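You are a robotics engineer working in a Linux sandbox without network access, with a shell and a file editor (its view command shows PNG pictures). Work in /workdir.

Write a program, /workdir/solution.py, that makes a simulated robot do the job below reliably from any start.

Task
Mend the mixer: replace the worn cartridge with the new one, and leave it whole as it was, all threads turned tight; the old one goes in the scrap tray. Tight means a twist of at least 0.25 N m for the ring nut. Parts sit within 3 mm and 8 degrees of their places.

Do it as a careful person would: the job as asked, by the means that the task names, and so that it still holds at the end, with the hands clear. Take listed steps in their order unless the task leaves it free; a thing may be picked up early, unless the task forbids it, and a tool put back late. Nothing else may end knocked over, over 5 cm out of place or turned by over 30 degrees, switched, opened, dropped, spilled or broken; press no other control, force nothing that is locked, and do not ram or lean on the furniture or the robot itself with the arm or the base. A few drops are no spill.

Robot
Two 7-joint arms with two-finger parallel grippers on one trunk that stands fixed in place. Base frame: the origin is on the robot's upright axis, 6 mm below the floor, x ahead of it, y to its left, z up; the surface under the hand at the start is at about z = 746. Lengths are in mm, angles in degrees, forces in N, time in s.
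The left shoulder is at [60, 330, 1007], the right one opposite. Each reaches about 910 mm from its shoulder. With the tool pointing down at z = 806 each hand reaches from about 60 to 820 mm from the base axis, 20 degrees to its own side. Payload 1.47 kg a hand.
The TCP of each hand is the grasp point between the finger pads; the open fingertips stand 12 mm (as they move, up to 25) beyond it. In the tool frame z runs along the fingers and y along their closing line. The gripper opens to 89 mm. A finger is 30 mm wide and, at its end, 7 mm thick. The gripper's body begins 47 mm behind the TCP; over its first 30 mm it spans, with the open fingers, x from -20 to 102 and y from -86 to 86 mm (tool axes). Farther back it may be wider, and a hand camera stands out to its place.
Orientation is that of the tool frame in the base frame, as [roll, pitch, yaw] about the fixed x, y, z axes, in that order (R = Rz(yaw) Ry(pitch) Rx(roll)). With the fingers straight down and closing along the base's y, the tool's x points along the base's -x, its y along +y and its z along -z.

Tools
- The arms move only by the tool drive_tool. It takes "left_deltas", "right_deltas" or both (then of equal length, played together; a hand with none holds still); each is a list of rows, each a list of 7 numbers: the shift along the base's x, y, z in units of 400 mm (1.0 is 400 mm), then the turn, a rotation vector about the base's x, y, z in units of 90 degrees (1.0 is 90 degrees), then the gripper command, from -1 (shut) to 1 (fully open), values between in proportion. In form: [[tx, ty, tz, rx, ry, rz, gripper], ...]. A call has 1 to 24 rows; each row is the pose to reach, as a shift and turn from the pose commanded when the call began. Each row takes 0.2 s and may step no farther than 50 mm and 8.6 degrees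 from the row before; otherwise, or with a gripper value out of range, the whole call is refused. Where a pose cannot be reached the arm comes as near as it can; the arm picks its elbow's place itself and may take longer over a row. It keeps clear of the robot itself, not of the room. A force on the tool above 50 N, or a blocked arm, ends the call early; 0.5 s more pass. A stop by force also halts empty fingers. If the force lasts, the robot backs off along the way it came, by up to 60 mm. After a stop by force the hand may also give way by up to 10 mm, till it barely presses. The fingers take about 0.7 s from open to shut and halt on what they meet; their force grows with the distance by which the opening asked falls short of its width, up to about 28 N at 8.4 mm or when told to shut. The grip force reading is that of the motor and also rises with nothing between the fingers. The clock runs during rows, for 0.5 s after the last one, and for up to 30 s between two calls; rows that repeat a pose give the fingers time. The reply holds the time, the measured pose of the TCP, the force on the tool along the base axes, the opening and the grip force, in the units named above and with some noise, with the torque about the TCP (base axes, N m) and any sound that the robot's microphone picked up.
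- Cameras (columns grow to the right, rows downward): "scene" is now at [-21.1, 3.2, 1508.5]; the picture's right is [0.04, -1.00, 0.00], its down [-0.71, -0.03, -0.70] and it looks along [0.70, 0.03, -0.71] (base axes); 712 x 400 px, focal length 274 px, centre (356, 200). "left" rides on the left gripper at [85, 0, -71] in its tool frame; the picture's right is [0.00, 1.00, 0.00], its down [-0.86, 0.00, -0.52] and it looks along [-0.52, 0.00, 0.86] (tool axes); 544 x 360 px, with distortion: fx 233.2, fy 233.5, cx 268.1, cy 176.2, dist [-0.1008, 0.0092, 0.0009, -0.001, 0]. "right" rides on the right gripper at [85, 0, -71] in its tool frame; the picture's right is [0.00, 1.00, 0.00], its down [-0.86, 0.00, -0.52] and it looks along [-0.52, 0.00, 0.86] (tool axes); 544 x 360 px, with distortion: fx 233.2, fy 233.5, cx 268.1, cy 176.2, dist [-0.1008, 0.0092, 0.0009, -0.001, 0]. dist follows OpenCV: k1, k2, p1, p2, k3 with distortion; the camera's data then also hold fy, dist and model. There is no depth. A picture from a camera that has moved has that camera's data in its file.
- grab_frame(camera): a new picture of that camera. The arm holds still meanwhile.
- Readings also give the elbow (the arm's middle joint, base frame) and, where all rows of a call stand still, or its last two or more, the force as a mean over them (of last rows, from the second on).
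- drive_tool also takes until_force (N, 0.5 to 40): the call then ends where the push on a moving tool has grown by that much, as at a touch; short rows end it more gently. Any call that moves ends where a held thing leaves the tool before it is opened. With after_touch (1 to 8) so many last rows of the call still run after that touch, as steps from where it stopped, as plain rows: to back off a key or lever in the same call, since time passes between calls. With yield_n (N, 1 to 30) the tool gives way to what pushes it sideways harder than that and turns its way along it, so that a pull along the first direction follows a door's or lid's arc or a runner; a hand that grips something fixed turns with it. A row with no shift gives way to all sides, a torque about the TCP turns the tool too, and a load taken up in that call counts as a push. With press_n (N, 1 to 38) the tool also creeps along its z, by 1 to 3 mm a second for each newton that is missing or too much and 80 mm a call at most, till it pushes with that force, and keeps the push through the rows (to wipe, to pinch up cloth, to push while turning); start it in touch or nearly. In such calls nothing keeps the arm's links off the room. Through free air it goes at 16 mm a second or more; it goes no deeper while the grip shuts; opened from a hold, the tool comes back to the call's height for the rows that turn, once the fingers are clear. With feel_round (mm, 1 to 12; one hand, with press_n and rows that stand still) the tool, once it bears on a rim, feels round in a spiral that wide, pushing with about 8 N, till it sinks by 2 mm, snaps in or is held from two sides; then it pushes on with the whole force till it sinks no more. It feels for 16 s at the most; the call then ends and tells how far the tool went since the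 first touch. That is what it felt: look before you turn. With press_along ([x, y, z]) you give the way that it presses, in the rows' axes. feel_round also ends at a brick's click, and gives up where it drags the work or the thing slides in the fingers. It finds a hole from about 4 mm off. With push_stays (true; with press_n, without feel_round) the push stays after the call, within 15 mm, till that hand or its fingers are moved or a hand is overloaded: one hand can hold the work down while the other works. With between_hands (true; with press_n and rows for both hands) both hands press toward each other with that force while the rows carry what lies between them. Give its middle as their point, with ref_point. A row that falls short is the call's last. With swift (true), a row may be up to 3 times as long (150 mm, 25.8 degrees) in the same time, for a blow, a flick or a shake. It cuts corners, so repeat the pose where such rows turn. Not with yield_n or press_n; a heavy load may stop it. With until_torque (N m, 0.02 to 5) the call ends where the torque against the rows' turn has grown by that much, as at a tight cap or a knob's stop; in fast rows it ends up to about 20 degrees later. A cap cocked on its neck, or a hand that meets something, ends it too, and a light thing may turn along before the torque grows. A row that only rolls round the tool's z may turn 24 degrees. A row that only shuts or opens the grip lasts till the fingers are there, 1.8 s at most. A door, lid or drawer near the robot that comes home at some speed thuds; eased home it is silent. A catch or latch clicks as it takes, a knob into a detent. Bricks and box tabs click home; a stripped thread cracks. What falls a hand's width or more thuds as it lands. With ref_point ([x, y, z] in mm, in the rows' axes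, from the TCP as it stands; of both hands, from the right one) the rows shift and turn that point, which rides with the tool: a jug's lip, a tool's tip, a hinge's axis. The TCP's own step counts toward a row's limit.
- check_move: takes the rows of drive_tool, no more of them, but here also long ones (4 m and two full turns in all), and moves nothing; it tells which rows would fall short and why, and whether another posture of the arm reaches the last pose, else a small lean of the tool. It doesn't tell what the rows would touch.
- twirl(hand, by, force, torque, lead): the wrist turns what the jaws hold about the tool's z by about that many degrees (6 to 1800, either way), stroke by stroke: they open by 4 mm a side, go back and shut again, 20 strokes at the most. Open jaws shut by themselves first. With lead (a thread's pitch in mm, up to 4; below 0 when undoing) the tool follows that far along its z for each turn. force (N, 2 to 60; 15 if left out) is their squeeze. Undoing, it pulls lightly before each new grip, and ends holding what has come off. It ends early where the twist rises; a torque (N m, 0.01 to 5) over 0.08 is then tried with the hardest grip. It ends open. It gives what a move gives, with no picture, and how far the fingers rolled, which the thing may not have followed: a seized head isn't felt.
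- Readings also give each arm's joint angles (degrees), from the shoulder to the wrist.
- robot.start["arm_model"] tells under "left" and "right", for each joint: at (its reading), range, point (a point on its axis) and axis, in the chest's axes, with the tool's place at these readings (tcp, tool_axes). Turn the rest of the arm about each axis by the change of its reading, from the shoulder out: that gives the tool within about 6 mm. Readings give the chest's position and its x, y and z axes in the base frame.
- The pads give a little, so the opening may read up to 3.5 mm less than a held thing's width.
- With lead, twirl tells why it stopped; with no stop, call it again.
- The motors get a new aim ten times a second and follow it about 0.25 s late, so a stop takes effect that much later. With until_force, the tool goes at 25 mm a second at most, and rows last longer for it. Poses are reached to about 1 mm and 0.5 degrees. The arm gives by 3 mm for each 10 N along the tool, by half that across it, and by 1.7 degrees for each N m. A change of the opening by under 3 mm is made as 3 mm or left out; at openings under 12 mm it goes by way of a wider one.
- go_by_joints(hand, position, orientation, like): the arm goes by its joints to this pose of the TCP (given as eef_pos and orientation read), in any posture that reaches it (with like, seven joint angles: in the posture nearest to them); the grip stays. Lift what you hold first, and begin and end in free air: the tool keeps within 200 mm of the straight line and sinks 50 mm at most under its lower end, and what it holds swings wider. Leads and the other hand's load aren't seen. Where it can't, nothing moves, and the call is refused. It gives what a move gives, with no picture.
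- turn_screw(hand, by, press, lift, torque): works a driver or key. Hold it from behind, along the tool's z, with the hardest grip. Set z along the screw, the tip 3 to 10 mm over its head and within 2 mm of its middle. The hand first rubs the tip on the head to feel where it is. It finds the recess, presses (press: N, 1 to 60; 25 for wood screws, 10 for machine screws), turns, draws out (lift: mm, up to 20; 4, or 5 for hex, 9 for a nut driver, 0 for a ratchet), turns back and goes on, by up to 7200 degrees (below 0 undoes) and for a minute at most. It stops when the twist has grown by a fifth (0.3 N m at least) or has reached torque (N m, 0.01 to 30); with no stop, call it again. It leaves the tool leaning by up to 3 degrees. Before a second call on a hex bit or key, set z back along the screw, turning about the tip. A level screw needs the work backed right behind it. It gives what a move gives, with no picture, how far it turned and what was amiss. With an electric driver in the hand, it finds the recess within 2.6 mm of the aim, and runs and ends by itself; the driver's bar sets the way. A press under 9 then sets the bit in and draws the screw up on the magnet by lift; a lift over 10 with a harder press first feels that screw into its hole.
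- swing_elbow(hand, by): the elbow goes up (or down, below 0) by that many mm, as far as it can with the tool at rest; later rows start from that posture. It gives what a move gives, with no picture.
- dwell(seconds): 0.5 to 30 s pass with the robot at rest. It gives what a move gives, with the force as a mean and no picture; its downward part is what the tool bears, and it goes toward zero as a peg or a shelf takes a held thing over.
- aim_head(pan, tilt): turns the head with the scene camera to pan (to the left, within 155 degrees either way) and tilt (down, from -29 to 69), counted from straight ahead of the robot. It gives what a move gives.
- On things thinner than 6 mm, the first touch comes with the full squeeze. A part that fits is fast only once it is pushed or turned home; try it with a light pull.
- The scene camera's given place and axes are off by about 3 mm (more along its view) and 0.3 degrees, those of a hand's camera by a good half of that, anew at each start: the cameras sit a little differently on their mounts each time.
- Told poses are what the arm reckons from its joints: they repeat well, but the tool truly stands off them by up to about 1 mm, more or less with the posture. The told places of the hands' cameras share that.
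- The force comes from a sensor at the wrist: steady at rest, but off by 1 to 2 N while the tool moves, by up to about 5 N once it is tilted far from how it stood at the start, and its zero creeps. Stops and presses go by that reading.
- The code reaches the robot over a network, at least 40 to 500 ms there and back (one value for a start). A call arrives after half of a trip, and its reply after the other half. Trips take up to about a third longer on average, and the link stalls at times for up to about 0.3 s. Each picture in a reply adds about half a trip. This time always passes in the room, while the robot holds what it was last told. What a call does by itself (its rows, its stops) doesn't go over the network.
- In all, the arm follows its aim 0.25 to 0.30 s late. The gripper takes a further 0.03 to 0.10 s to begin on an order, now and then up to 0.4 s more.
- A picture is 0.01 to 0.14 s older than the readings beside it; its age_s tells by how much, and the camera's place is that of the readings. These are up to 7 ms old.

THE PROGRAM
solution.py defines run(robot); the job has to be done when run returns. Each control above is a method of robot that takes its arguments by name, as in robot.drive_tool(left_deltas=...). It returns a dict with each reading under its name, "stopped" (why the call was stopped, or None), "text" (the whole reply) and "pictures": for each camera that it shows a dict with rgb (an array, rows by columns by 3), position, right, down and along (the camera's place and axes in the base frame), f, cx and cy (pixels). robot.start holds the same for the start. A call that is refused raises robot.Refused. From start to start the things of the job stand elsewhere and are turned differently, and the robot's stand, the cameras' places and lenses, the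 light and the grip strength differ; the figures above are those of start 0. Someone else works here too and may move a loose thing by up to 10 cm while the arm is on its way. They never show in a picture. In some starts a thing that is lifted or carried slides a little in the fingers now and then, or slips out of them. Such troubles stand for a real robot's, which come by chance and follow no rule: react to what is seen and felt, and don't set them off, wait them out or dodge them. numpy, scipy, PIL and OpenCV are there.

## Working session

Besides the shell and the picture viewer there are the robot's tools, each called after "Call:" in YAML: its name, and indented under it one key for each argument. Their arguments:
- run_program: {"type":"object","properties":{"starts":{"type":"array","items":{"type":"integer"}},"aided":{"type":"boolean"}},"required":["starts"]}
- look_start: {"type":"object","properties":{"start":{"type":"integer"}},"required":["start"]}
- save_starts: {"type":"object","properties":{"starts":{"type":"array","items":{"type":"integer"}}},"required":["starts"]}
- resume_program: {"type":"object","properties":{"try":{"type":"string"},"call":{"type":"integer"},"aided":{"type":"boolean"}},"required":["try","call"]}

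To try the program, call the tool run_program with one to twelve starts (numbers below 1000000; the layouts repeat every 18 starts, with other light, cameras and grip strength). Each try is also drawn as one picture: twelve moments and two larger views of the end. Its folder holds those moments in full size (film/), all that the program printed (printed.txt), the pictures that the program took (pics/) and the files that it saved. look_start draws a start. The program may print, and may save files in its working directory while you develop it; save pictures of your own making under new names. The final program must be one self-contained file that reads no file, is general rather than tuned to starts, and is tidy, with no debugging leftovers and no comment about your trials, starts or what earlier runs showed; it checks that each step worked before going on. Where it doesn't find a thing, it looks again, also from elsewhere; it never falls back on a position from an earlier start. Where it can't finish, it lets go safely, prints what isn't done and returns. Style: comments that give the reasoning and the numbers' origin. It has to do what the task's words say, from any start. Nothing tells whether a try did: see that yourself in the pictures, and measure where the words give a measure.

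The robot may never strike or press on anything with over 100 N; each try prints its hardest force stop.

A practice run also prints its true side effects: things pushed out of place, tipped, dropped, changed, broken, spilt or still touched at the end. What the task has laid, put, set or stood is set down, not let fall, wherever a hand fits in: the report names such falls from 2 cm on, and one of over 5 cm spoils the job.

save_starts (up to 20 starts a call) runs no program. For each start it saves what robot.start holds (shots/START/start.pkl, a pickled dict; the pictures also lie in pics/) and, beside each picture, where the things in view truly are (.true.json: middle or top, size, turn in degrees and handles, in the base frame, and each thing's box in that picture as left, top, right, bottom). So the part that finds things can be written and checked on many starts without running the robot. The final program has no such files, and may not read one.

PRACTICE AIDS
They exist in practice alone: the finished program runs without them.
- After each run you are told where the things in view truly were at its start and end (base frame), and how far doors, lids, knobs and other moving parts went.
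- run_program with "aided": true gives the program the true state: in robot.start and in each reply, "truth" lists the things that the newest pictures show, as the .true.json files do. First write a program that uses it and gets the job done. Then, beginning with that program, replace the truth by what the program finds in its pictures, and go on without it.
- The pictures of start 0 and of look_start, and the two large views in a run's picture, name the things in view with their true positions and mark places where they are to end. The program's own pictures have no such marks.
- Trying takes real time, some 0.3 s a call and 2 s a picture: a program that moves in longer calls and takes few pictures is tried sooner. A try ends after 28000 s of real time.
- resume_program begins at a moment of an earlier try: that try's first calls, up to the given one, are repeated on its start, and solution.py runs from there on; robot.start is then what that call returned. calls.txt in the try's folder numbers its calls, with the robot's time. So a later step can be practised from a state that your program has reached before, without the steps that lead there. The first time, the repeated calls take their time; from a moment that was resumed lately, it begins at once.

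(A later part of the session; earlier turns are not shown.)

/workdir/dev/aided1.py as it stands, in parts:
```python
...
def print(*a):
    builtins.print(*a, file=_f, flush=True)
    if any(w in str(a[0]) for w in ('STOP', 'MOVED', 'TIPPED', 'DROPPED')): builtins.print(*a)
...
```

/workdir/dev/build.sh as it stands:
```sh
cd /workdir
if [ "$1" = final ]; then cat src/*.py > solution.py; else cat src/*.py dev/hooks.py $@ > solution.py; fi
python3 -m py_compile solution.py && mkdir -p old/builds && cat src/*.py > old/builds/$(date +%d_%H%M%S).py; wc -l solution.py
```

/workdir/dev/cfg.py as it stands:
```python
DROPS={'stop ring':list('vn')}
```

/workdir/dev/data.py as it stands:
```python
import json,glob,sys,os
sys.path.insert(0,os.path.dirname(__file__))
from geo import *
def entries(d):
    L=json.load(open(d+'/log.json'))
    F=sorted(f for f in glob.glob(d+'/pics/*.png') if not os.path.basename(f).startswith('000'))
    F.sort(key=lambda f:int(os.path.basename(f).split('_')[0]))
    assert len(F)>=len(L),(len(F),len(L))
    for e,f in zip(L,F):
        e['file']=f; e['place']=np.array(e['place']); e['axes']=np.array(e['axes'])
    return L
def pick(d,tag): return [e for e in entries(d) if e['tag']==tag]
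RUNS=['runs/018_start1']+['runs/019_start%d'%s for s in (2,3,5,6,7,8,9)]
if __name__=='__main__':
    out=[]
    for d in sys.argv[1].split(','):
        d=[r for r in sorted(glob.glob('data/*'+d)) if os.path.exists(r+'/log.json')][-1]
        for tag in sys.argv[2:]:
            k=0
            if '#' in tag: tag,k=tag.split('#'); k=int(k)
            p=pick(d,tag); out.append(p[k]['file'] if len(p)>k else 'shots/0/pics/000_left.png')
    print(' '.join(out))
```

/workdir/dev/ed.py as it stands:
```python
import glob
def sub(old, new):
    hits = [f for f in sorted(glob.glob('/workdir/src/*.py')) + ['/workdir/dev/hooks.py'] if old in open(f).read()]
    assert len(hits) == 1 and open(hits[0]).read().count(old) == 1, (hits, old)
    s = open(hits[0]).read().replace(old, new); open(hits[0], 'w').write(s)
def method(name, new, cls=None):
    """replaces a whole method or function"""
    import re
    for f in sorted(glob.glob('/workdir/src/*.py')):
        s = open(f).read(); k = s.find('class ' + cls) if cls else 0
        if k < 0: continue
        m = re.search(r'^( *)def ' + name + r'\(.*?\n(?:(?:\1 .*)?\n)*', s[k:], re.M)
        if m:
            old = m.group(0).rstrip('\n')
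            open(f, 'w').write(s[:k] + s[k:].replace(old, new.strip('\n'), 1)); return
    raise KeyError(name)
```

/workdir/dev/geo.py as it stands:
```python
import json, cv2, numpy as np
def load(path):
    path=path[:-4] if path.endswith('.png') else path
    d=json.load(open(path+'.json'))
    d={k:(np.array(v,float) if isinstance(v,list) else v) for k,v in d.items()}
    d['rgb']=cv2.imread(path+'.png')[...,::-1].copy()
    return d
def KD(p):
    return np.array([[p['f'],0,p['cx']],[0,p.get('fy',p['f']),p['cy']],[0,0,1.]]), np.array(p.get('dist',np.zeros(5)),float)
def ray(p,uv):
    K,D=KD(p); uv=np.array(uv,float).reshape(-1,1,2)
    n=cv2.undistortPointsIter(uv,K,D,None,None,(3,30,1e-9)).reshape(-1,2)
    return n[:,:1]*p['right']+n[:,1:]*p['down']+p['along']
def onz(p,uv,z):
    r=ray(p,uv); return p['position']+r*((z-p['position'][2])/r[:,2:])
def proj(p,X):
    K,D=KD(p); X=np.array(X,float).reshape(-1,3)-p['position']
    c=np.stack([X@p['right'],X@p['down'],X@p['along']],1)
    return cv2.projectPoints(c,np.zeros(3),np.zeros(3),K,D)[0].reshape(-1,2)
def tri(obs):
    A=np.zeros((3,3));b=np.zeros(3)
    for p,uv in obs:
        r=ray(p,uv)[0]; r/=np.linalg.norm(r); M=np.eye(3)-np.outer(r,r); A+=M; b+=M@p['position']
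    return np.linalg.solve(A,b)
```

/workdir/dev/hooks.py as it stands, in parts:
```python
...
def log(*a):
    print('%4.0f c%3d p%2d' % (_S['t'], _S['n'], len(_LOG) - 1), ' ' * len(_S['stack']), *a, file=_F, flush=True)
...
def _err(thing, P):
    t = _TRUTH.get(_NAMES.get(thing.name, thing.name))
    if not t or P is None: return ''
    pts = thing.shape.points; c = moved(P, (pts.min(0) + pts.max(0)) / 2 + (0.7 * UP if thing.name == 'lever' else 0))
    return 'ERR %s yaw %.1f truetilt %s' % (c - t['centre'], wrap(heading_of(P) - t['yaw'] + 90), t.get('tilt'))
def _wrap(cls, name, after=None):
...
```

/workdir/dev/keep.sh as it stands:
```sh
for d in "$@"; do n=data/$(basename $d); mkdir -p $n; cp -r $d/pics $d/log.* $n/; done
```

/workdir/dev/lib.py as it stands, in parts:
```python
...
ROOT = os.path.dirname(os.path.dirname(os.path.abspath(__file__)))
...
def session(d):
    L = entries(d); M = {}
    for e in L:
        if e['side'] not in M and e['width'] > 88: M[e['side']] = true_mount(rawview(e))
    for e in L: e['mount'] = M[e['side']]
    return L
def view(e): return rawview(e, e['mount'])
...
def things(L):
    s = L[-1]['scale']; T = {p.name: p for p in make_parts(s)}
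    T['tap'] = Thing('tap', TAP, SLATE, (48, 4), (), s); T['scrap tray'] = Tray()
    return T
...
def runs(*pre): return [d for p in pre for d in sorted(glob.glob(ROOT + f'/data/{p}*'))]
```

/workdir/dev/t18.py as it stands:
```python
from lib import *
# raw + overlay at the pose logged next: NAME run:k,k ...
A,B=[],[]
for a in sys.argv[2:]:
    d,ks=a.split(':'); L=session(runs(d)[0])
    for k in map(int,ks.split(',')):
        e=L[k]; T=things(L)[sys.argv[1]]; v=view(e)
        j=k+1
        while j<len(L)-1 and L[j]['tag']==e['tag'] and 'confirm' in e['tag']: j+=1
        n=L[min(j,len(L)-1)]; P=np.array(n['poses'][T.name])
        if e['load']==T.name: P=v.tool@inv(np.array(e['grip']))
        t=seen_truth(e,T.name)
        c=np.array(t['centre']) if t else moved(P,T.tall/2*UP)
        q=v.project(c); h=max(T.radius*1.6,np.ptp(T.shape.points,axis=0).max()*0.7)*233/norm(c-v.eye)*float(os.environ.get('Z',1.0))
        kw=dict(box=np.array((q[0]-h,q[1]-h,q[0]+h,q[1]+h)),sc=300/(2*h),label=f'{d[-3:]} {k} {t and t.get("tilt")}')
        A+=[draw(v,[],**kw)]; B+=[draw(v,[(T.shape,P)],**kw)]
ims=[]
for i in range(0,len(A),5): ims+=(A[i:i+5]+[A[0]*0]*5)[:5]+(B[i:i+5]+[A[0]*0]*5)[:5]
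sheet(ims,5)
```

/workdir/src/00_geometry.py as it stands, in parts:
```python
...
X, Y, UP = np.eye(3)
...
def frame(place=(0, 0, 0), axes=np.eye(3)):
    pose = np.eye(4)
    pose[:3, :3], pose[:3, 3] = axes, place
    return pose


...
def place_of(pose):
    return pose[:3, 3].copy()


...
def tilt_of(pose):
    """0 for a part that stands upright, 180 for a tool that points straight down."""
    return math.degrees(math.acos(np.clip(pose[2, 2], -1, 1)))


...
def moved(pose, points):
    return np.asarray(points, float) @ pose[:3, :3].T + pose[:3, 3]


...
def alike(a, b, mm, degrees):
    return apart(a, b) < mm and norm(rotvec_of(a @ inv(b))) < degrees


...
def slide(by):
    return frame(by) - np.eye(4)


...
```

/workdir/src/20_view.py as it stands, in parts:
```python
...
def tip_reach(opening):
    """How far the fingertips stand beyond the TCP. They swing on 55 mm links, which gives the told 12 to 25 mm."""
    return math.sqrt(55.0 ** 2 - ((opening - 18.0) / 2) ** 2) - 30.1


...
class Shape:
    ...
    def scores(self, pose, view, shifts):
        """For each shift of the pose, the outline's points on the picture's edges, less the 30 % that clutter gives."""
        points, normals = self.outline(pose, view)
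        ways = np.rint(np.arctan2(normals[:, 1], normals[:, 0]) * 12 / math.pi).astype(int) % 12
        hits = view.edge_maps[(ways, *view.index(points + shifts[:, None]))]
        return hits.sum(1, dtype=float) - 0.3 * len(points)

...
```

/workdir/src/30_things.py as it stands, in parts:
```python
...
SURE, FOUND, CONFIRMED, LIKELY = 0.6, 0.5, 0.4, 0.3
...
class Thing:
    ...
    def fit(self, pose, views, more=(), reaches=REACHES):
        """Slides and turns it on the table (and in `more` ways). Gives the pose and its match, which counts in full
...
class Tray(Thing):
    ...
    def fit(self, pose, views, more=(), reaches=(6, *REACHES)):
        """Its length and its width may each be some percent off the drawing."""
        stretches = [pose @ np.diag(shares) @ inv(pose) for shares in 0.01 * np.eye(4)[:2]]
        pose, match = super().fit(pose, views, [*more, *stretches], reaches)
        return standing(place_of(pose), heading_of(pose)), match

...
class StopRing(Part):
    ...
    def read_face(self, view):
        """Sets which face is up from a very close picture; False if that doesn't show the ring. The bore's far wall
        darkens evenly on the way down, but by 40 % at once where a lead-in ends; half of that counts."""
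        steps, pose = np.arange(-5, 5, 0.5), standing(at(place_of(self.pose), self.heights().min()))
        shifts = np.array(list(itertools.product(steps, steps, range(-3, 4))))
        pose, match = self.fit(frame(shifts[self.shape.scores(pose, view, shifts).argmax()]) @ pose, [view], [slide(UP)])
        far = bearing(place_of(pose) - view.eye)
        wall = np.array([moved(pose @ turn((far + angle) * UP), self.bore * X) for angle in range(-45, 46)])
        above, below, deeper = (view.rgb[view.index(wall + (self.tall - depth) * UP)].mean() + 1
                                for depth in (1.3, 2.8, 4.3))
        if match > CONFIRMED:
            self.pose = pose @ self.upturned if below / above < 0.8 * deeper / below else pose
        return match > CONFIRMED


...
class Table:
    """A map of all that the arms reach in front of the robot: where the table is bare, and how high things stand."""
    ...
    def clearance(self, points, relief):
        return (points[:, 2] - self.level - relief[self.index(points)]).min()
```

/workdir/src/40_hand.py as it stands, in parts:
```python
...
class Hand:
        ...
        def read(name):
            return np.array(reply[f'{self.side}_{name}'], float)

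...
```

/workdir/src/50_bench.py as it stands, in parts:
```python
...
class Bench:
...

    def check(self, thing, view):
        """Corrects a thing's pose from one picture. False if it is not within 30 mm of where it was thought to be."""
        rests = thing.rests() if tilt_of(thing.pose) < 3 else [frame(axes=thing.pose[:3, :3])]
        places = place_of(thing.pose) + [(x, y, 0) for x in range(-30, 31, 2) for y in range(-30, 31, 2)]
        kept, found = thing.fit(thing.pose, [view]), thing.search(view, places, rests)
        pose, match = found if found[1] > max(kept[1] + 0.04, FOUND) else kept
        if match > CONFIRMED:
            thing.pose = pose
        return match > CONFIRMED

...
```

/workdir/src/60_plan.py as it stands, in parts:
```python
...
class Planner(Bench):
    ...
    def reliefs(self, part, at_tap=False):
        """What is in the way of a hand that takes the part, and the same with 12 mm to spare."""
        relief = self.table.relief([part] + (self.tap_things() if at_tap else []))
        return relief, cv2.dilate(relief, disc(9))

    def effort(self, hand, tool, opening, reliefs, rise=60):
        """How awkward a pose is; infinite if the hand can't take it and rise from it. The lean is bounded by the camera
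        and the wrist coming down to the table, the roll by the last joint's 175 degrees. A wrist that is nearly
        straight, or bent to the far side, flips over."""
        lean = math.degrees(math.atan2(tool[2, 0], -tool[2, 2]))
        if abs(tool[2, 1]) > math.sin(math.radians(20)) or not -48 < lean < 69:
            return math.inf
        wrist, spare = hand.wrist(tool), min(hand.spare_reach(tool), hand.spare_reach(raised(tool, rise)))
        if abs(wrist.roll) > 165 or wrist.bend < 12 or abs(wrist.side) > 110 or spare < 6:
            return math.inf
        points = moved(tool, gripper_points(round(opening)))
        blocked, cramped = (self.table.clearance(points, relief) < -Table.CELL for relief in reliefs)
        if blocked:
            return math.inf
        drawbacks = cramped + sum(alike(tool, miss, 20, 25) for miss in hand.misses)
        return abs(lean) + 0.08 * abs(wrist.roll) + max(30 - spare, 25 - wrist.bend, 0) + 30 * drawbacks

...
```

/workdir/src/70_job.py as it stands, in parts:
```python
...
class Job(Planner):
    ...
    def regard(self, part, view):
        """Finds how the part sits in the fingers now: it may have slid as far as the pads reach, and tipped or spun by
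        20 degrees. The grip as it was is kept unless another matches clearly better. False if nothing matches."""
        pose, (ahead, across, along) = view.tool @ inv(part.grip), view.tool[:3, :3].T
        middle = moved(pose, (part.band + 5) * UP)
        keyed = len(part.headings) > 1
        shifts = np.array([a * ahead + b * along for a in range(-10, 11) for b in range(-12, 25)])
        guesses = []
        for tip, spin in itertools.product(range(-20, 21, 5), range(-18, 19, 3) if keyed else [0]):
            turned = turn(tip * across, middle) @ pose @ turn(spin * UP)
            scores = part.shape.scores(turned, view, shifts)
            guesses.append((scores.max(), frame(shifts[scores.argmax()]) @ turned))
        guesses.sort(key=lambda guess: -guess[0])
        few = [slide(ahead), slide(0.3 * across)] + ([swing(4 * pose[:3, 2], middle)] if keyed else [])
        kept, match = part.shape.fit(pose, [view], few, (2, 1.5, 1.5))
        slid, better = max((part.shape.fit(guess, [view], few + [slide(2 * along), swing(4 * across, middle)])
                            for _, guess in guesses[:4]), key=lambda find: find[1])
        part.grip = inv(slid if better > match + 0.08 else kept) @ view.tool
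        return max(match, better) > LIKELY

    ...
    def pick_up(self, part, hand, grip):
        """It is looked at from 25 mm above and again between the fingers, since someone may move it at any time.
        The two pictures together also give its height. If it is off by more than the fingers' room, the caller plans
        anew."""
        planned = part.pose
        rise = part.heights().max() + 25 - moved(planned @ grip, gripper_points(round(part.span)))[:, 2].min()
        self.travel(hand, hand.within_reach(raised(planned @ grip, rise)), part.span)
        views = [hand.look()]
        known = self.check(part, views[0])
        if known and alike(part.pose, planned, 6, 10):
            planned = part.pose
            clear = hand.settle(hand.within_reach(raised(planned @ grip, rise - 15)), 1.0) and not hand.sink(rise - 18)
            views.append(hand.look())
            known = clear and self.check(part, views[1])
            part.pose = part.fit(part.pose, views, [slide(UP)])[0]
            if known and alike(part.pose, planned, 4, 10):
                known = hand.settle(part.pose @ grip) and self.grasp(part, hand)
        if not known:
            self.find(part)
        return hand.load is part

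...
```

View /workdir/pics/m.png

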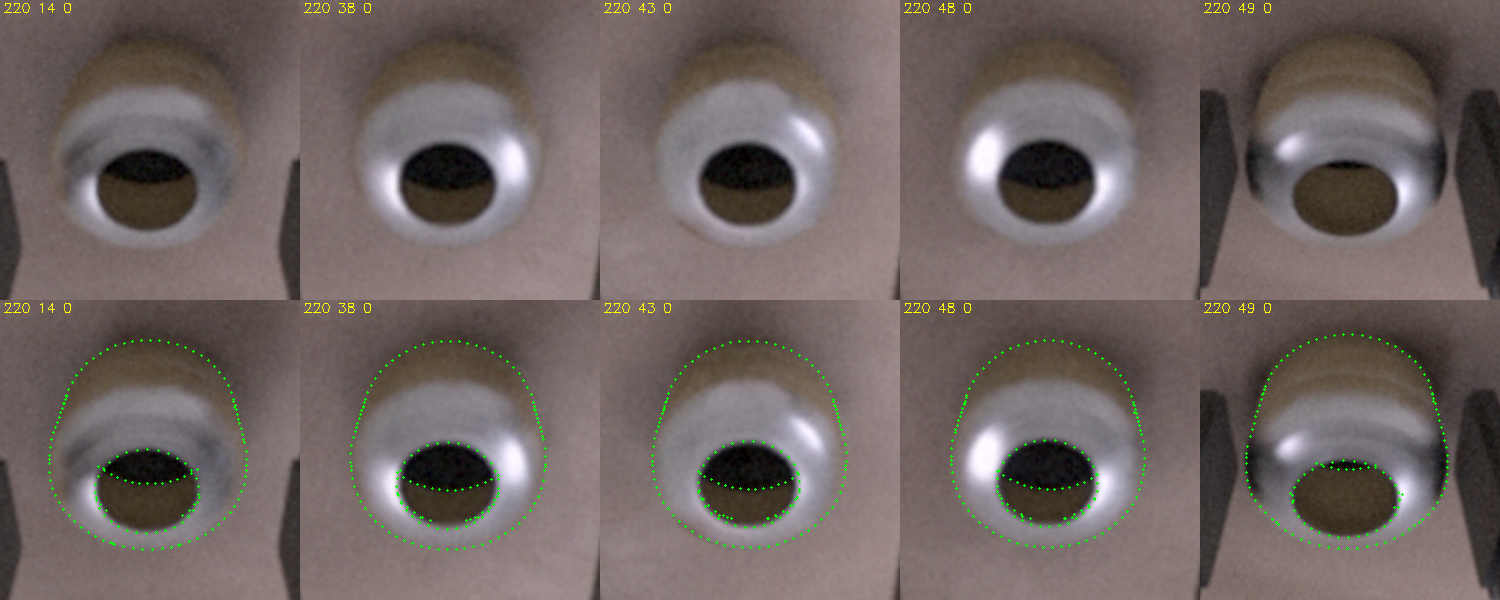

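```bash
cd /workdir/dev && python3 - <<'EOF'
from lib import *
import re
L=session(runs('040_start220')[0]); T=things(L)['dome']
for k in (14,38,43,48,49):
    P=np.array(L[k]['poses']['dome']); v=view(L[k])
    print(k, round(T.fit(P,[v])[1],2), round(T.shape.fit(P,[v],[slide(5*X),slide(5*Y)])[1],2), round(T.fit(P,[v],[slide(UP)])[1],2), [round(T.fit(frame(d)@P,[v])[1],2) for d in ((60,0,0),(0,60,0),(-60,0,0),(0,-60,0),(25,0,0),(0,25,0))])
M=collections.defaultdict(list)
for f in glob.glob(ROOT+'/runs/03[14]*/log.txt')+glob.glob(ROOT+'/runs/04*/log.txt'):
    for m in re.finditer(r'(check|regard) ([a-z ]+?) (?:True )?m(\d\.\d\d)',open(f).read()): M[m.group(1),m.group(2)].append(float(m.group(3)))
for k,v in sorted(M.items()): print(k,len(v),np.sort(v)[:6],np.median(v))
EOF
```

```text
14 0.59 0.59 0.57 [np.float64(0.02), 0.02, np.float64(0.02), 0.03, 0.12, 0.08]
38 0.4 0.4 0.41 [np.float64(0.04), 0.01, 0.05, 0.01, 0.11, 0.05]
43 0.37 0.37 0.4 [np.float64(0.02), 0.03, np.float64(0.05), np.float64(0.02), 0.1, 0.07]
48 0.4 0.4 0.44 [np.float64(0.03), 0.01, 0.04, 0.03, 0.08, 0.07]
49 0.71 0.71 0.72 [0.03, 0.01, 0.07, 0.06, 0.12, 0.07]
('check', 'dome') 100 [0.41 0.46 0.46 0.49 0.52 0.54] 0.725
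('check', 'lever') 121 [0.48 0.5  0.55 0.55 0.57 0.57] 0.81
('check', 'new cartridge') 89 [0.43 0.52 0.6  0.63 0.64 0.65] 0.76
('check', 'ring nut') 103 [0.45 0.52 0.55 0.6  0.6  0.61] 0.82
('check', 'scrap tray') 84 [0.54 0.56 0.6  0.62 0.63 0.63] 0.79
('check', 'stop ring') 298 [0.41 0.45 0.46 0.49 0.64 0.68] 0.89
('check', 'worn cartridge') 86 [0.54 0.56 0.58 0.59 0.61 0.62] 0.71
('regard', 'dome') 71 [0.64 0.65 0.65 0.65 0.65 0.65] 0.77
('regard', 'lever') 77 [0.55 0.57 0.58 0.59 0.64 0.66] 0.84
('regard', 'new cartridge') 39 [0.69 0.69 0.71 0.71 0.72 0.72] 0.78
('regard', 'ring nut') 83 [0.55 0.56 0.57 0.57 0.57 0.57] 0.76
('regard', 'stop ring') 140 [0.65 0.66 0.68 0.68 0.71 0.71] 0.88
('regard', 'worn cartridge') 41 [0.61 0.67 0.68 0.68 0.68 0.69] 0.75
```

```bash
cd /workdir/dev && python3 - <<'EOF'
from ed import *
sub('''    def check(self, thing, view):''','''    def check(self, thing, view, least=CONFIRMED):''')
sub('''        if match > CONFIRMED:
            thing.pose = pose
        return match > CONFIRMED
''','''        if match > least:
            thing.pose = pose
        return match > least
''')
sub("known = self.check(part, views[0])","known = self.check(part, views[0], LIKELY)")
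EOF
cd ..; awk '/bring dome None/{n++} n>=2' runs/040_start220/log.txt | grep -vE "plan lever None|advance|rearrange|confirm|pick_up" | sed -E 's/ +/ /g; s/truetilt/tt/' | cut -c1-160 | head -60
```

```text
 777 c292 p51 bring dome None (12s cpu)
 777 c292 p51 plan lever left cost 26 side 120 lean -180 -> [603.8 -19.7 759. ] h108.3 t174.2 
 782 c295 p52 check lever True m0.58 [602.9 -18.6 759. ] h108.7 t174.2 ERR [-0.9 0.1 0.8] yaw -179.3 tt 177 
 786 c297 p52 sink False 
 786 c298 p53 check lever True m0.48 [602.7 -18.5 759. ] h108.9 t174.2 ERR [-1.3 0.3 0.8] yaw -179.1 tt 177 
 790 c302 p53 grasp lever True dw 0.6 F 28.4 
 798 c305 p54 regard lever m0.64 d[ 3.6 -0.1 -2.2] rot[ -0.5 4.7 -12.1] ERR [-4.2 0.5 -1.8] yaw 88.0 tt 90 
 802 c307 p54 hand_over lever None 
 802 c307 p54 plan lever left cost 28 side 120 lean 175 -> [577. -3. 768.1] h131.8 t175.3 
 802 c307 p54 plan lever left cost 29 side -120 lean 180 -> [580. 0. 768.1] h161.8 t175.3 
 802 c307 p54 plan lever left cost 25 side -120 lean 180 -> [580. 0. 768.1] h-168.2 t175.3 
 802 c307 p54 plan lever left cost 24 side -100 lean -175 -> [568. 0. 768.1] h-138.2 t175.3 
 802 c307 p54 plan lever left cost 22 side -70 lean -175 -> [544. 27. 768.1] h-108.2 t175.3 
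 802 c307 p54 plan lever left cost 23 side -60 lean -175 -> [526. 69. 768.1] h-78.2 t175.3 
 802 c307 p54 plan lever left cost 28 side -60 lean -175 -> [535. 36. 768.1] h-48.2 t175.3 
 802 c307 p54 plan lever left cost 31 side 60 lean -180 -> [535. 18. 768.1] h-18.2 t175.3 
 802 c307 p54 plan lever left cost 26 side 60 lean -180 -> [526. -3. 768.1] h11.8 t175.3 
 802 c307 p54 plan lever left cost 23 side 60 lean -180 -> [496. 108. 768.1] h41.8 t175.3 
 802 c307 p54 plan lever left cost 23 side 100 lean 175 -> [520. 81. 768.1] h71.8 t175.3 
 802 c307 p54 plan lever left cost 23 side 120 lean 175 -> [544. 18. 768.1] h101.8 t175.3 
 802 c307 p54 plan lever left cost 11 side 132 lean 175 -> [577. -3. 768.1] h131.8 t175.3 
 810 c309 p55 regard lever m0.68 d[0.1 0. 0. ] rot[0. 0. 0.] ERR [-1.5 -3.7 0.8] yaw -169.5 tt 178 
 816 c311 p55 sink True gap 28.1 
 818 c314 p56 check lever False m0.55 [577.3 -2.8 768.1] h131.8 t175.3 ERR [-1.1 -3.9 5.6] yaw -171.2 tt 177 
 825 c319 p58 sightings lever 0.72:576,-1,760:t180 0.72:576,-1,760:t179 0.56:577,-2,737:t0 0.53:577,-1,737:t0 0.40:573,-5,762:t89 (22s cpu)
 861 c324 p60 sightings lever 0.65:578,-2,759:t173 0.63:578,-3,758:t173 0.43:577,-3,737:t0 0.42:577,-2,738:t0 (5s cpu)
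 861 c324 p60 find lever None m0.65 [578.3 -2.8 759.1] h121.6 t173.6 ERR [ 1.3 -0.6 0.6] yaw 178.6 tt 177 (27s cpu)
 861 c324 p60 set_down lever True (28s cpu)
 861 c324 p60 plan lever left cost 28 side 120 lean -175 -> [578.3 -2.8 759.1] h121.6 t173.6 
 871 c327 p61 check lever True m0.50 [578.4 -2.4 759.1] h122.9 t173.6 ERR [ 0.8 -0.6 0.6] yaw 179.9 tt 177 
 874 c329 p61 sink False 
 874 c330 p62 check lever True m0.57 [578.7 -2.5 759.1] h123.2 t173.6 ERR [ 1. -0.7 0.6] yaw -179.8 tt 177 
 880 c336 p62 grasp lever True dw -0.1 F 27.6 
 888 c339 p63 regard lever m0.57 d[-1.5 0. -0.6] rot[ 0.3 8. -18. ] ERR [ 5.2 -1.4 7.1] yaw 108.8 tt 94 
 893 c341 p63 hand_over lever None 
 893 c341 p63 plan lever left cost 32 side -120 lean 180 -> [580. 0. 767.] h138.0 t176.8 
 893 c341 p63 plan lever left cost 27 side -120 lean 180 -> [580. 0. 767.] h168.0 t176.8 
 893 c341 p63 plan lever left cost 22 side -120 lean 180 -> [580. 0. 767.] h-162.0 t176.8 
 893 c341 p63 plan lever left cost 24 side -100 lean 180 -> [562. 6. 767.] h-132.0 t176.8 
 893 c341 p63 plan lever left cost 25 side -70 lean -175 -> [544. 27. 767.] h-102.0 t176.8 
 893 c341 p63 plan lever left cost 27 side -60 lean -175 -> [526. 69. 767.] h-72.0 t176.8 
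 893 c341 p63 plan lever left cost 32 side 60 lean -180 -> [541. 30. 767.] h-42.0 t176.8 
 893 c341 p63 plan lever left cost 27 side 60 lean -180 -> [538. 0. 767.] h-12.0 t176.8 
 893 c341 p63 plan lever left cost 22 side 60 lean -180 -> [529. -15. 767.] h18.0 t176.8 
 893 c341 p63 plan lever left cost 22 side 70 lean -180 -> [502. 99. 767.] h48.0 t176.8 
 893 c341 p63 plan lever left cost 25 side 100 lean -180 -> [520. 81. 767.] h78.0 t176.8 
 893 c341 p63 plan lever left cost 27 side 120 lean 175 -> [547. 21. 767.] h108.0 t176.8 
 893 c341 p63 plan lever left cost 11 side 138 lean 177 -> [580. 0. 767.] h138.0 t176.8 
 901 c343 p64 regard lever m0.69 d[-0.6 -0.1 0.8] rot[0.3 3.7 2.9] ERR [-4.1 -4.3 -1.3] yaw -167.1 tt 176 
 907 c345 p64 sink True gap 25.9 
 909 c348 p65 check lever False m0.52 [580.4 -0.3 767. ] h138.0 t176.8 ERR [-4.6 -4.7 4.9] yaw -168.0 tt 177 
 916 c353 p67 sightings lever 0.84:581,0,758:t174 0.83:581,0,758:t174 0.60:582,0,737:t0 0.54:582,0,737:t0 (24s cpu)
 953 c358 p69 sightings lever 0.63:581,-1,759:t174 0.62:582,0,759:t174 0.43:581,-1,737:t0 (5s cpu)
 953 c358 p69 find lever None m0.63 [581.5 -1.5 759.3] h125.4 t174.4 ERR [ 0.2 -0.4 1. ] yaw 179.4 tt 177 (28s cpu)
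 953 c358 p69 set_down lever True (29s cpu)
 953 c358 p69 plan lever left cost 28 side 120 lean -180 -> [581.5 -1.5 759.3] h125.4 t174.4 
 963 c361 p70 check lever True m0.55 [582.1 -1.5 759.3] h126.6 t174.4 ERR [ 0.3 -0.8 1. ] yaw -179.4 tt 177 
 966 c363 p70 sink False 
 966 c364 p71 check lever True m0.57 [581.9 -1.5 759.3] h125.6 t174.4 ERR [ 0.5 -0.5 1. ] yaw 179.6 tt 177 
 970 c367 p71 grasp lever True dw 0.6 F 27.8 
```

```bash
cd /workdir/dev && Z=1.2 python3 t18.py "lever" 040_start220:54,55,63,64,72
```

```text
(no output)
```

View /workdir/pics/m.png

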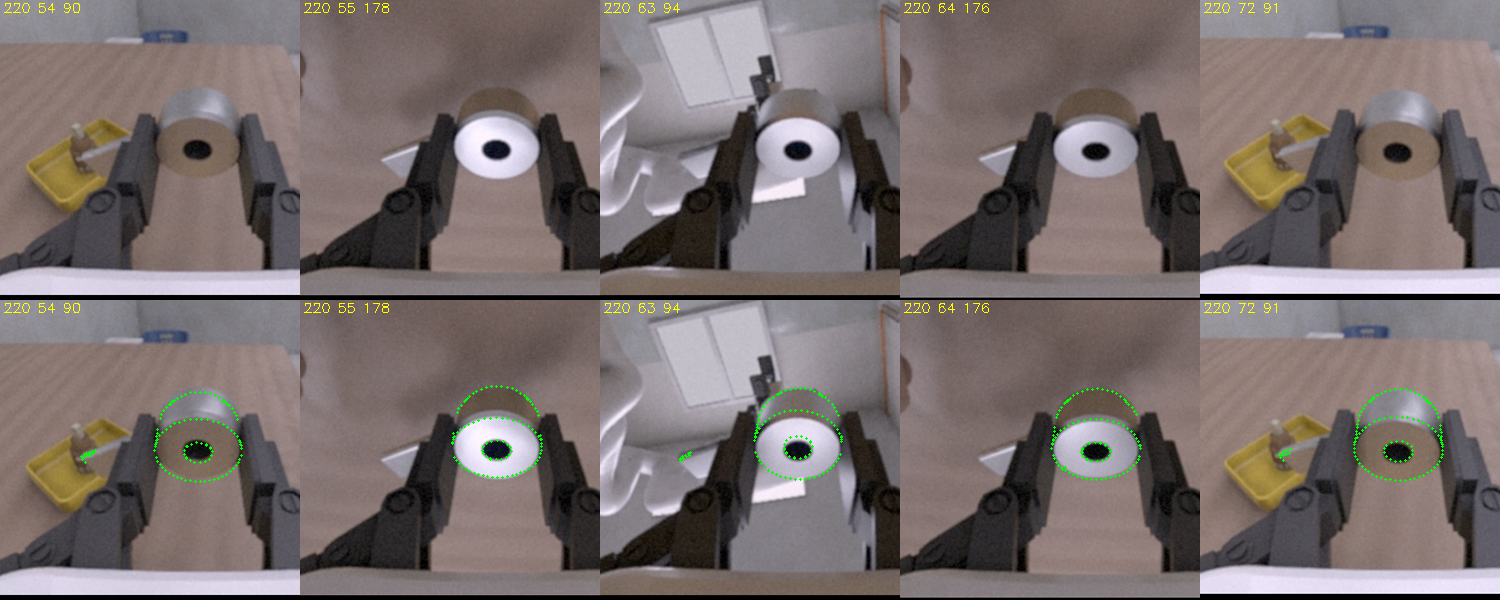

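```bash
cd /workdir/dev && python3 - <<'EOF'
from ed import *
sub('''        keyed = len(part.headings) > 1
''','''        keyed = len(part.headings) > 1 and tilt_of(part.grip) > 100        # from the foot, fingers may hide its spin
''')
EOF
cd .. && sh dev/build.sh && awk 'length>120' src/*.py
```

```text
1696 solution.py
        pose, match = self.fit(frame(shifts[self.shape.scores(pose, view, shifts).argmax()]) @ pose, [view], [slide(UP)])
```

Call:
run_program:
  starts: [222,223,224,225,226,227,228,229,230,231,232,233]
  aided: true

```text
start 222: the program ran to its end; ended at 818 s after 317 calls; force stops 0; side effects: none; picture: runs/043_start222/film.png
truly, at the start (base frame, mm): new cartridge middle [765.0, 81.0, 765.0], turned 43.0 degrees; dome cover middle [690.0, 224.0, 828.0], turned -91.0 degrees; tap lever middle [661.0, 225.0, 860.0], turned -91.0 degrees; scrap top [531.0, 154.0, 734.0], turned 50.0 degrees; scrap tray middle [531.0, 154.0, 743.0], turned 50.0 degrees
truly, at the end (base frame, mm): dome cover middle [690.0, 224.0, 828.0], turned -93.0 degrees; tap lever middle [661.0, 225.0, 860.0], turned -91.0 degrees; worn cartridge middle [531.0, 152.0, 769.0], turned -98.0 degrees; scrap top [531.0, 154.0, 734.0], turned 50.0 degrees; scrap tray middle [531.0, 154.0, 743.0], turned 50.0 degrees

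start 223: the program ran to its end; ended at 728 s after 321 calls; force stops 0; side effects: none; picture: runs/043_start223/film.png
truly, at the start (base frame, mm): new cartridge middle [541.0, 259.0, 769.0], turned 147.0 degrees; dome cover middle [669.0, 238.0, 831.0], turned -87.0 degrees; tap lever middle [639.0, 237.0, 864.0], turned -87.0 degrees; scrap top [510.0, 54.0, 737.0], turned -13.0 degrees; scrap tray middle [510.0, 54.0, 747.0], turned -13.0 degrees
truly, at the end (base frame, mm): dome cover middle [669.0, 238.0, 831.0], turned -88.0 degrees; tap lever middle [639.0, 236.0, 864.0], turned -87.0 degrees; worn cartridge middle [514.0, 53.0, 773.0], turned -117.0 degrees; scrap top [510.0, 54.0, 737.0], turned -13.0 degrees

start 224: the program ran to its end; ended at 789 s after 316 calls; force stops 0; side effects: none; picture: runs/043_start224/film.png
truly, at the start (base frame, mm): new cartridge middle [714.0, -126.0, 770.0], turned 112.0 degrees; dome cover middle [669.0, 180.0, 831.0], turned -87.0 degrees; tap lever middle [641.0, 178.0, 862.0], turned -87.0 degrees; scrap top [685.0, 32.0, 740.0], turned -103.0 degrees
truly, at the end (base frame, mm): dome cover middle [669.0, 180.0, 831.0], turned -88.0 degrees; tap lever middle [641.0, 178.0, 862.0], turned -88.0 degrees; worn cartridge middle [686.0, 31.0, 774.0], turned -103.0 degrees; scrap top [685.0, 32.0, 740.0], turned -103.0 degrees

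start 225: the program ran to its end; ended at 686 s after 294 calls; force stops 0; side effects: none; picture: runs/043_start225/film.png
truly, at the start (base frame, mm): new cartridge middle [527.0, -64.0, 775.0], turned -45.0 degrees; dome cover middle [723.0, 163.0, 840.0], turned -92.0 degrees; tap lever middle [693.0, 164.0, 873.0], turned -92.0 degrees; scrap top [692.0, -88.0, 742.0], turned -79.0 degrees; scrap tray middle [692.0, -88.0, 751.0], turned -79.0 degrees
truly, at the end (base frame, mm): dome cover middle [723.0, 163.0, 840.0], turned -92.0 degrees; tap lever middle [693.0, 164.0, 873.0], turned -92.0 degrees; worn cartridge middle [691.0, -87.0, 779.0], turned -108.0 degrees; scrap top [692.0, -88.0, 742.0], turned -79.0 degrees

start 226: the program ran to its end; ended at 743 s after 295 calls; force stops 0; side effects: none; picture: runs/043_start226/film.png
truly, at the start (base frame, mm): new cartridge middle [722.0, 24.0, 776.0], turned -36.0 degrees; dome cover middle [719.0, 161.0, 840.0], turned -96.0 degrees; tap lever middle [689.0, 164.0, 874.0], turned -96.0 degrees; scrap top [582.0, -149.0, 743.0], turned -124.0 degrees; scrap tray middle [582.0, -149.0, 753.0], turned -124.0 degrees
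truly, at the end (base frame, mm): dome cover middle [719.0, 161.0, 840.0], turned -94.0 degrees; tap lever middle [689.0, 164.0, 874.0], turned -96.0 degrees; worn cartridge middle [583.0, -149.0, 780.0], turned -123.0 degrees; scrap top [582.0, -149.0, 743.0], turned -124.0 degrees

start 227: the program ran to its end; ended at 741 s after 290 calls; force stops 0; side effects: none; picture: runs/043_start227/film.png
truly, at the start (base frame, mm): new cartridge middle [576.0, 206.0, 768.0], turned 123.0 degrees; dome cover middle [703.0, 304.0, 834.0], turned -84.0 degrees; tap lever middle [673.0, 300.0, 867.0], turned -84.0 degrees; scrap top [546.0, 56.0, 735.0], turned -102.0 degrees; scrap tray middle [546.0, 56.0, 745.0], turned -102.0 degrees
truly, at the end (base frame, mm): dome cover middle [703.0, 304.0, 834.0], turned -84.0 degrees; tap lever middle [673.0, 300.0, 867.0], turned -83.0 degrees; worn cartridge middle [547.0, 56.0, 772.0], turned -101.0 degrees; scrap top [546.0, 56.0, 735.0], turned -102.0 degrees

start 228: the program ran to its end; ended at 736 s after 341 calls; force stops 0; side effects: none; picture: runs/043_start228/film.png
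truly, at the start (base frame, mm): new cartridge middle [745.0, -64.0, 779.0], turned 55.0 degrees; dome cover middle [678.0, 74.0, 844.0], turned -90.0 degrees; tap lever middle [648.0, 74.0, 877.0], turned -90.0 degrees; scrap top [665.0, -234.0, 747.0], turned -169.0 degrees
truly, at the end (base frame, mm): dome cover middle [678.0, 74.0, 844.0], turned -91.0 degrees; tap lever middle [648.0, 74.0, 877.0], turned -91.0 degrees; worn cartridge middle [665.0, -231.0, 783.0], turned -128.0 degrees; scrap top [665.0, -234.0, 747.0], turned -169.0 degrees

start 229: the program ran to its end; ended at 722 s after 306 calls; force stops 0; side effects: none; picture: runs/043_start229/film.png
truly, at the start (base frame, mm): new cartridge middle [793.0, 91.0, 777.0], turned 104.0 degrees; dome cover middle [706.0, 196.0, 841.0], turned -86.0 degrees; tap lever middle [676.0, 194.0, 875.0], turned -86.0 degrees; scrap top [624.0, 30.0, 745.0], turned 108.0 degrees; scrap tray middle [624.0, 30.0, 754.0], turned 108.0 degrees
truly, at the end (base frame, mm): dome cover middle [706.0, 196.0, 841.0], turned -87.0 degrees; tap lever middle [676.0, 194.0, 875.0], turned -86.0 degrees; worn cartridge middle [624.0, 28.0, 781.0], turned -102.0 degrees; scrap top [624.0, 30.0, 745.0], turned 108.0 degrees

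start 230: the program ran to its end; ended at 741 s after 302 calls; force stops 0; side effects: none; picture: runs/043_start230/film.png
truly, at the start (base frame, mm): new cartridge middle [652.0, -27.0, 766.0], turned 163.0 degrees; dome cover middle [719.0, 103.0, 826.0], turned -83.0 degrees; tap lever middle [691.0, 100.0, 857.0], turned -83.0 degrees; scrap top [889.0, -162.0, 735.0], turned -110.0 degrees
truly, at the end (base frame, mm): dome cover middle [719.0, 103.0, 826.0], turned -85.0 degrees; tap lever middle [691.0, 100.0, 857.0], turned -83.0 degrees; worn cartridge middle [889.0, -163.0, 769.0], turned -49.0 degrees; scrap top [889.0, -162.0, 735.0], turned -110.0 degrees

start 231: the program ran to its end; ended at 787 s after 326 calls; force stops 0; side effects: none; picture: runs/043_start231/film.png
truly, at the start (base frame, mm): new cartridge middle [540.0, 200.0, 777.0], turned -164.0 degrees; dome cover middle [686.0, 278.0, 840.0], turned -84.0 degrees; tap lever middle [657.0, 275.0, 873.0], turned -84.0 degrees; scrap top [602.0, -56.0, 745.0], turned -59.0 degrees; scrap tray middle [602.0, -56.0, 755.0], turned -59.0 degrees
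truly, at the end (base frame, mm): dome cover middle [686.0, 278.0, 840.0], turned -83.0 degrees; tap lever middle [657.0, 276.0, 873.0], turned -85.0 degrees; worn cartridge middle [602.0, -55.0, 781.0], turned -115.0 degrees; scrap top [602.0, -56.0, 745.0], turned -59.0 degrees

start 232: the program ran to its end; ended at 738 s after 289 calls; force stops 0; side effects: none; picture: runs/043_start232/film.png
truly, at the start (base frame, mm): new cartridge middle [719.0, 37.0, 768.0], turned -21.0 degrees; dome cover middle [699.0, 164.0, 829.0], turned -93.0 degrees; tap lever middle [671.0, 166.0, 860.0], turned -93.0 degrees; scrap top [571.0, -50.0, 738.0], turned 136.0 degrees; scrap tray middle [571.0, -50.0, 747.0], turned 136.0 degrees
truly, at the end (base frame, mm): dome cover middle [699.0, 164.0, 829.0], turned -98.0 degrees; tap lever middle [671.0, 166.0, 860.0], turned -94.0 degrees; worn cartridge middle [574.0, -51.0, 772.0], turned -113.0 degrees; scrap top [571.0, -50.0, 738.0], turned 136.0 degrees

start 233: the program ran to its end; ended at 764 s after 306 calls; force stops 0; side effects: none; picture: runs/043_start233/film.png
truly, at the start (base frame, mm): new cartridge middle [648.0, -88.0, 786.0], turned 77.0 degrees; dome cover middle [686.0, 119.0, 852.0], turned -88.0 degrees; tap lever middle [655.0, 118.0, 886.0], turned -88.0 degrees; scrap top [788.0, -75.0, 752.0], turned -97.0 degrees
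truly, at the end (base frame, mm): dome cover middle [686.0, 119.0, 852.0], turned -88.0 degrees; tap lever middle [655.0, 118.0, 886.0], turned -88.0 degrees; worn cartridge middle [789.0, -73.0, 790.0], turned -157.0 degrees; scrap top [788.0, -75.0, 752.0], turned -97.0 degrees
```

```bash
cd /workdir; N=12 python3 dev/brief.py 043
```

```text
== 043_start222  818 c317 p45  END cpu 77
c109 p18 find ring nut m0.86 [720 85 729 ] h-80 t0 ERR [ 0 -2 -1] yaw -7 tt 0 
== 043_start223  728 c321 p49  END cpu 80
c135 p20 check new False ERR [ 0 -2 0]
c145 p24 find new m0.81 [540 256 733] h57 t0 ERR [0 -1 -1] yaw 0 tt 0 
== 043_start224  789 c316 p44  END cpu 98

== 043_start225  686 c294 p39  END cpu 82

== 043_start226  743 c295 p40  END cpu 125

== 043_start227  741 c290 p39  END cpu 61

== 043_start228  736 c341 p47  END cpu 76

== 043_start229  722 c306 p43  END cpu 76

== 043_start230  741 c302 p43  END cpu 89

== 043_start231  787 c326 p49  END cpu 105
c154 p24 find new m0.64 [594 228 742] h-9 t0 ERR [1 0 0] yaw -4 tt 0 
c160 p26 check new True m0.41 [593 228 742] h-4 t0 ERR [0 0 0] yaw 1 tt 0 
== 043_start232  738 c289 p39  END cpu 74

== 043_start233  764 c306 p43  END cpu 102
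c124 p17 regard worn m0.80 d[-1 0 3] rot[ 0 3 -1] ERR [-2 2 -5] yaw 0 tt 0 
```

```bash
cd /workdir/dev && python3 t18.py "new cartridge" 043_start223:20,25,26 043_start231:25,26; grep "new cart" ../runs/043_start223/log.txt | grep -E "plan|check" | sed -E 's/ +/ /g' | cut -c1-120;  grep "new cart" ../runs/043_start231/log.txt | grep -E "plan|check" | sed -E 's/ +/ /g' | cut -c1-120
```

```text
 359 c130 p18 plan new cartridge None 
 359 c130 p18 plan new cartridge left cost 57 side -100 lean 0 -> [370. 147. 734.1] h-177.2 t0.0 
 363 c132 p19 check new cartridge True m0.59 [540.8 256. 734.1] h59.0 t0.0 ERR [ 0.5 -1.8 0.4] yaw 2.0 truetilt 0 
 367 c135 p20 check new cartridge False m0.59 [540.8 256. 734.1] h59.0 t0.0 ERR [ 0.5 -1.8 0.4] yaw 2.0 truetilt 0 
 393 c145 p24 plan new cartridge None 
 393 c145 p24 plan new cartridge left cost 33 side 80 lean 0 -> [370. 147. 734.1] h-147.2 t0.0 
 401 c148 p25 check new cartridge True m0.79 [540.5 256.1 732.6] h57.5 t0.0 ERR [ 0.2 -1.8 -1.1] yaw 0.5 truetilt 0 
 405 c151 p26 check new cartridge True m0.82 [540.4 256.7 732.6] h56.8 t0.0 ERR [ 0.1 -1.2 -1.1] yaw -0.2 truetilt 0 
 428 c165 p28 check new cartridge True m0.79 [370.9 144.5 734.1] h-146.7 t0.0 ERR [-0.3 -1.3 0.4] yaw 1.3 truetilt 0 
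 428 c165 p28 plan new cartridge left cost 31 side -30 lean 0 -> [668.9 236.9 794. ] h-177.2 t0.0 
 433 c167 p29 check new cartridge True m0.84 [370.3 144.7 734.1] h-147.6 t0.0 ERR [-0.9 -1.1 0.4] yaw 0.4 truetilt 0 
 437 c170 p30 check new cartridge True m0.77 [370.2 145.4 734.1] h-147.6 t0.0 ERR [-0.9 -0.4 0.4] yaw 0.4 truetilt 0 
 387 c131 p18 plan new cartridge left cost 25 side 10 lean 0 -> [687.1 278.7 802.1] h-174.1 t0.0 
 395 c134 p19 check new cartridge True m0.74 [539.8 199.2 741.7] h106.4 t0.0 ERR [-0.6 0.5 0.3] yaw 0.4 truetilt 0 
 400 c137 p20 check new cartridge True m0.72 [540.1 198.7 741.7] h106.4 t0.0 ERR [-0.3 0. 0.3] yaw 0.4 truetilt 0 
 439 c154 p24 plan new cartridge None 
 439 c154 p24 plan new cartridge left cost 55 side 90 lean 0 -> [505. 99. 741.7] h-174.1 t0.0 
 446 c157 p25 check new cartridge True m0.54 [593. 229.1 741.7] h-5.3 t0.0 ERR [0.4 1. 0.3] yaw -0.3 truetilt 0 
 451 c160 p26 check new cartridge True m0.41 [593.1 228.4 741.7] h-3.8 t0.0 ERR [0.5 0.3 0.3] yaw 1.2 truetilt 0 
 471 c171 p28 check new cartridge True m0.77 [505.3 97.8 741.7] h-171.7 t0.0 ERR [0.9 0.6 0.3] yaw 0.3 truetilt 0 
 471 c171 p28 plan new cartridge left cost 25 side 10 lean 0 -> [687.1 278.7 802.1] h-174.1 t0.0 
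 476 c173 p29 check new cartridge True m0.82 [505.2 96.9 741.7] h-172.0 t0.0 ERR [ 0.8 -0.3 0.3] yaw -0.0 truetilt 0 
 480 c176 p30 check new cartridge True m0.78 [505.1 97.3 741.7] h-171.7 t0.0 ERR [0.8 0.1 0.3] yaw 0.3 truetilt 0 
```

View /workdir/pics/m.png

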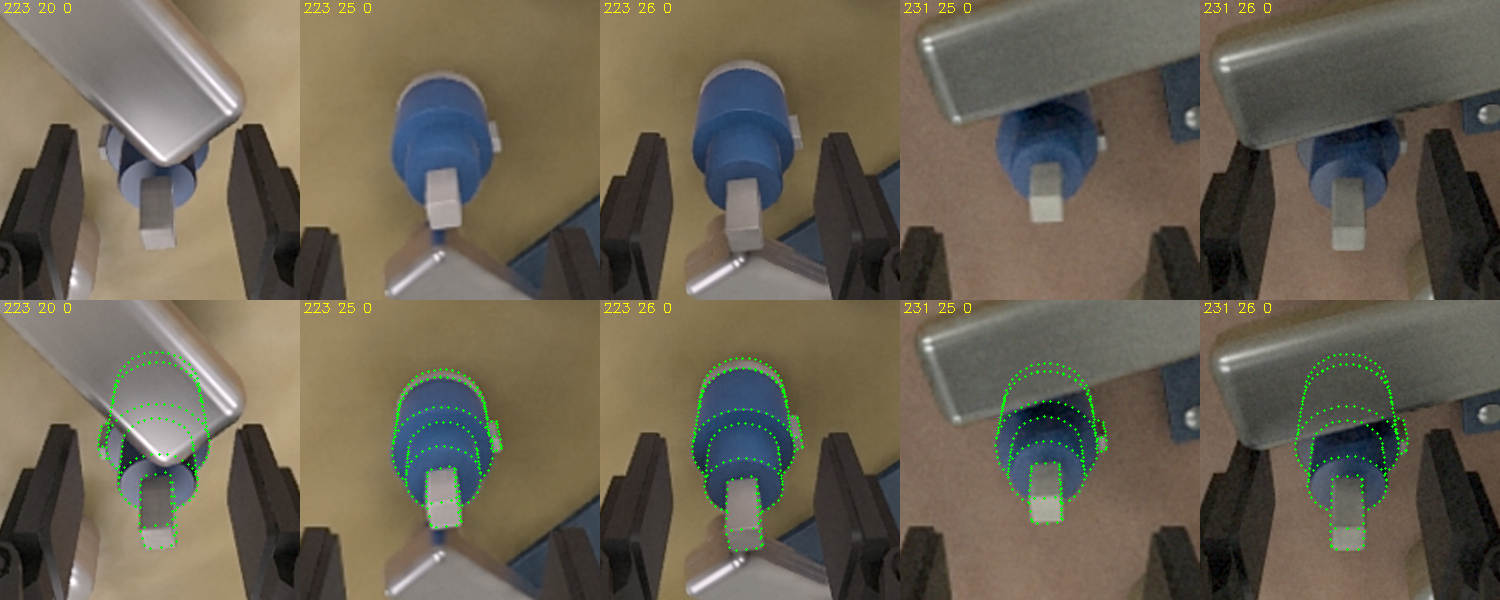

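```bash
cd /workdir/dev && python3 - <<'EOF'
from ed import *
sub('''        drawbacks = cramped + sum(alike(tool, miss, 20, 25) for miss in hand.misses)
''','''        sight = moved(tool, np.linspace(place_of(hand.told_mount), tip_reach(opening) * UP, 20))
        hidden = self.table.clearance(sight, reliefs[1]) < -Table.CELL
        drawbacks = sum([cramped, hidden, *(alike(tool, miss, 20, 25) for miss in hand.misses)])
''')
sub('''        pose, match = self.fit(frame(shifts[self.shape.scores(pose, view, shifts).argmax()]) @ pose, [view], [slide(UP)])
''','''        shift = shifts[self.shape.scores(pose, view, shifts).argmax()]
        pose, match = self.fit(frame(shift) @ pose, [view], [slide(UP)])
''')
EOF
cd ..; echo "DROPS={'lever':list('vnh'),'dome':list('vn')}" > dev/cfg.py; sh dev/build.sh dev/drops.py dev/cfg.py
```

```text
1736 solution.py
```

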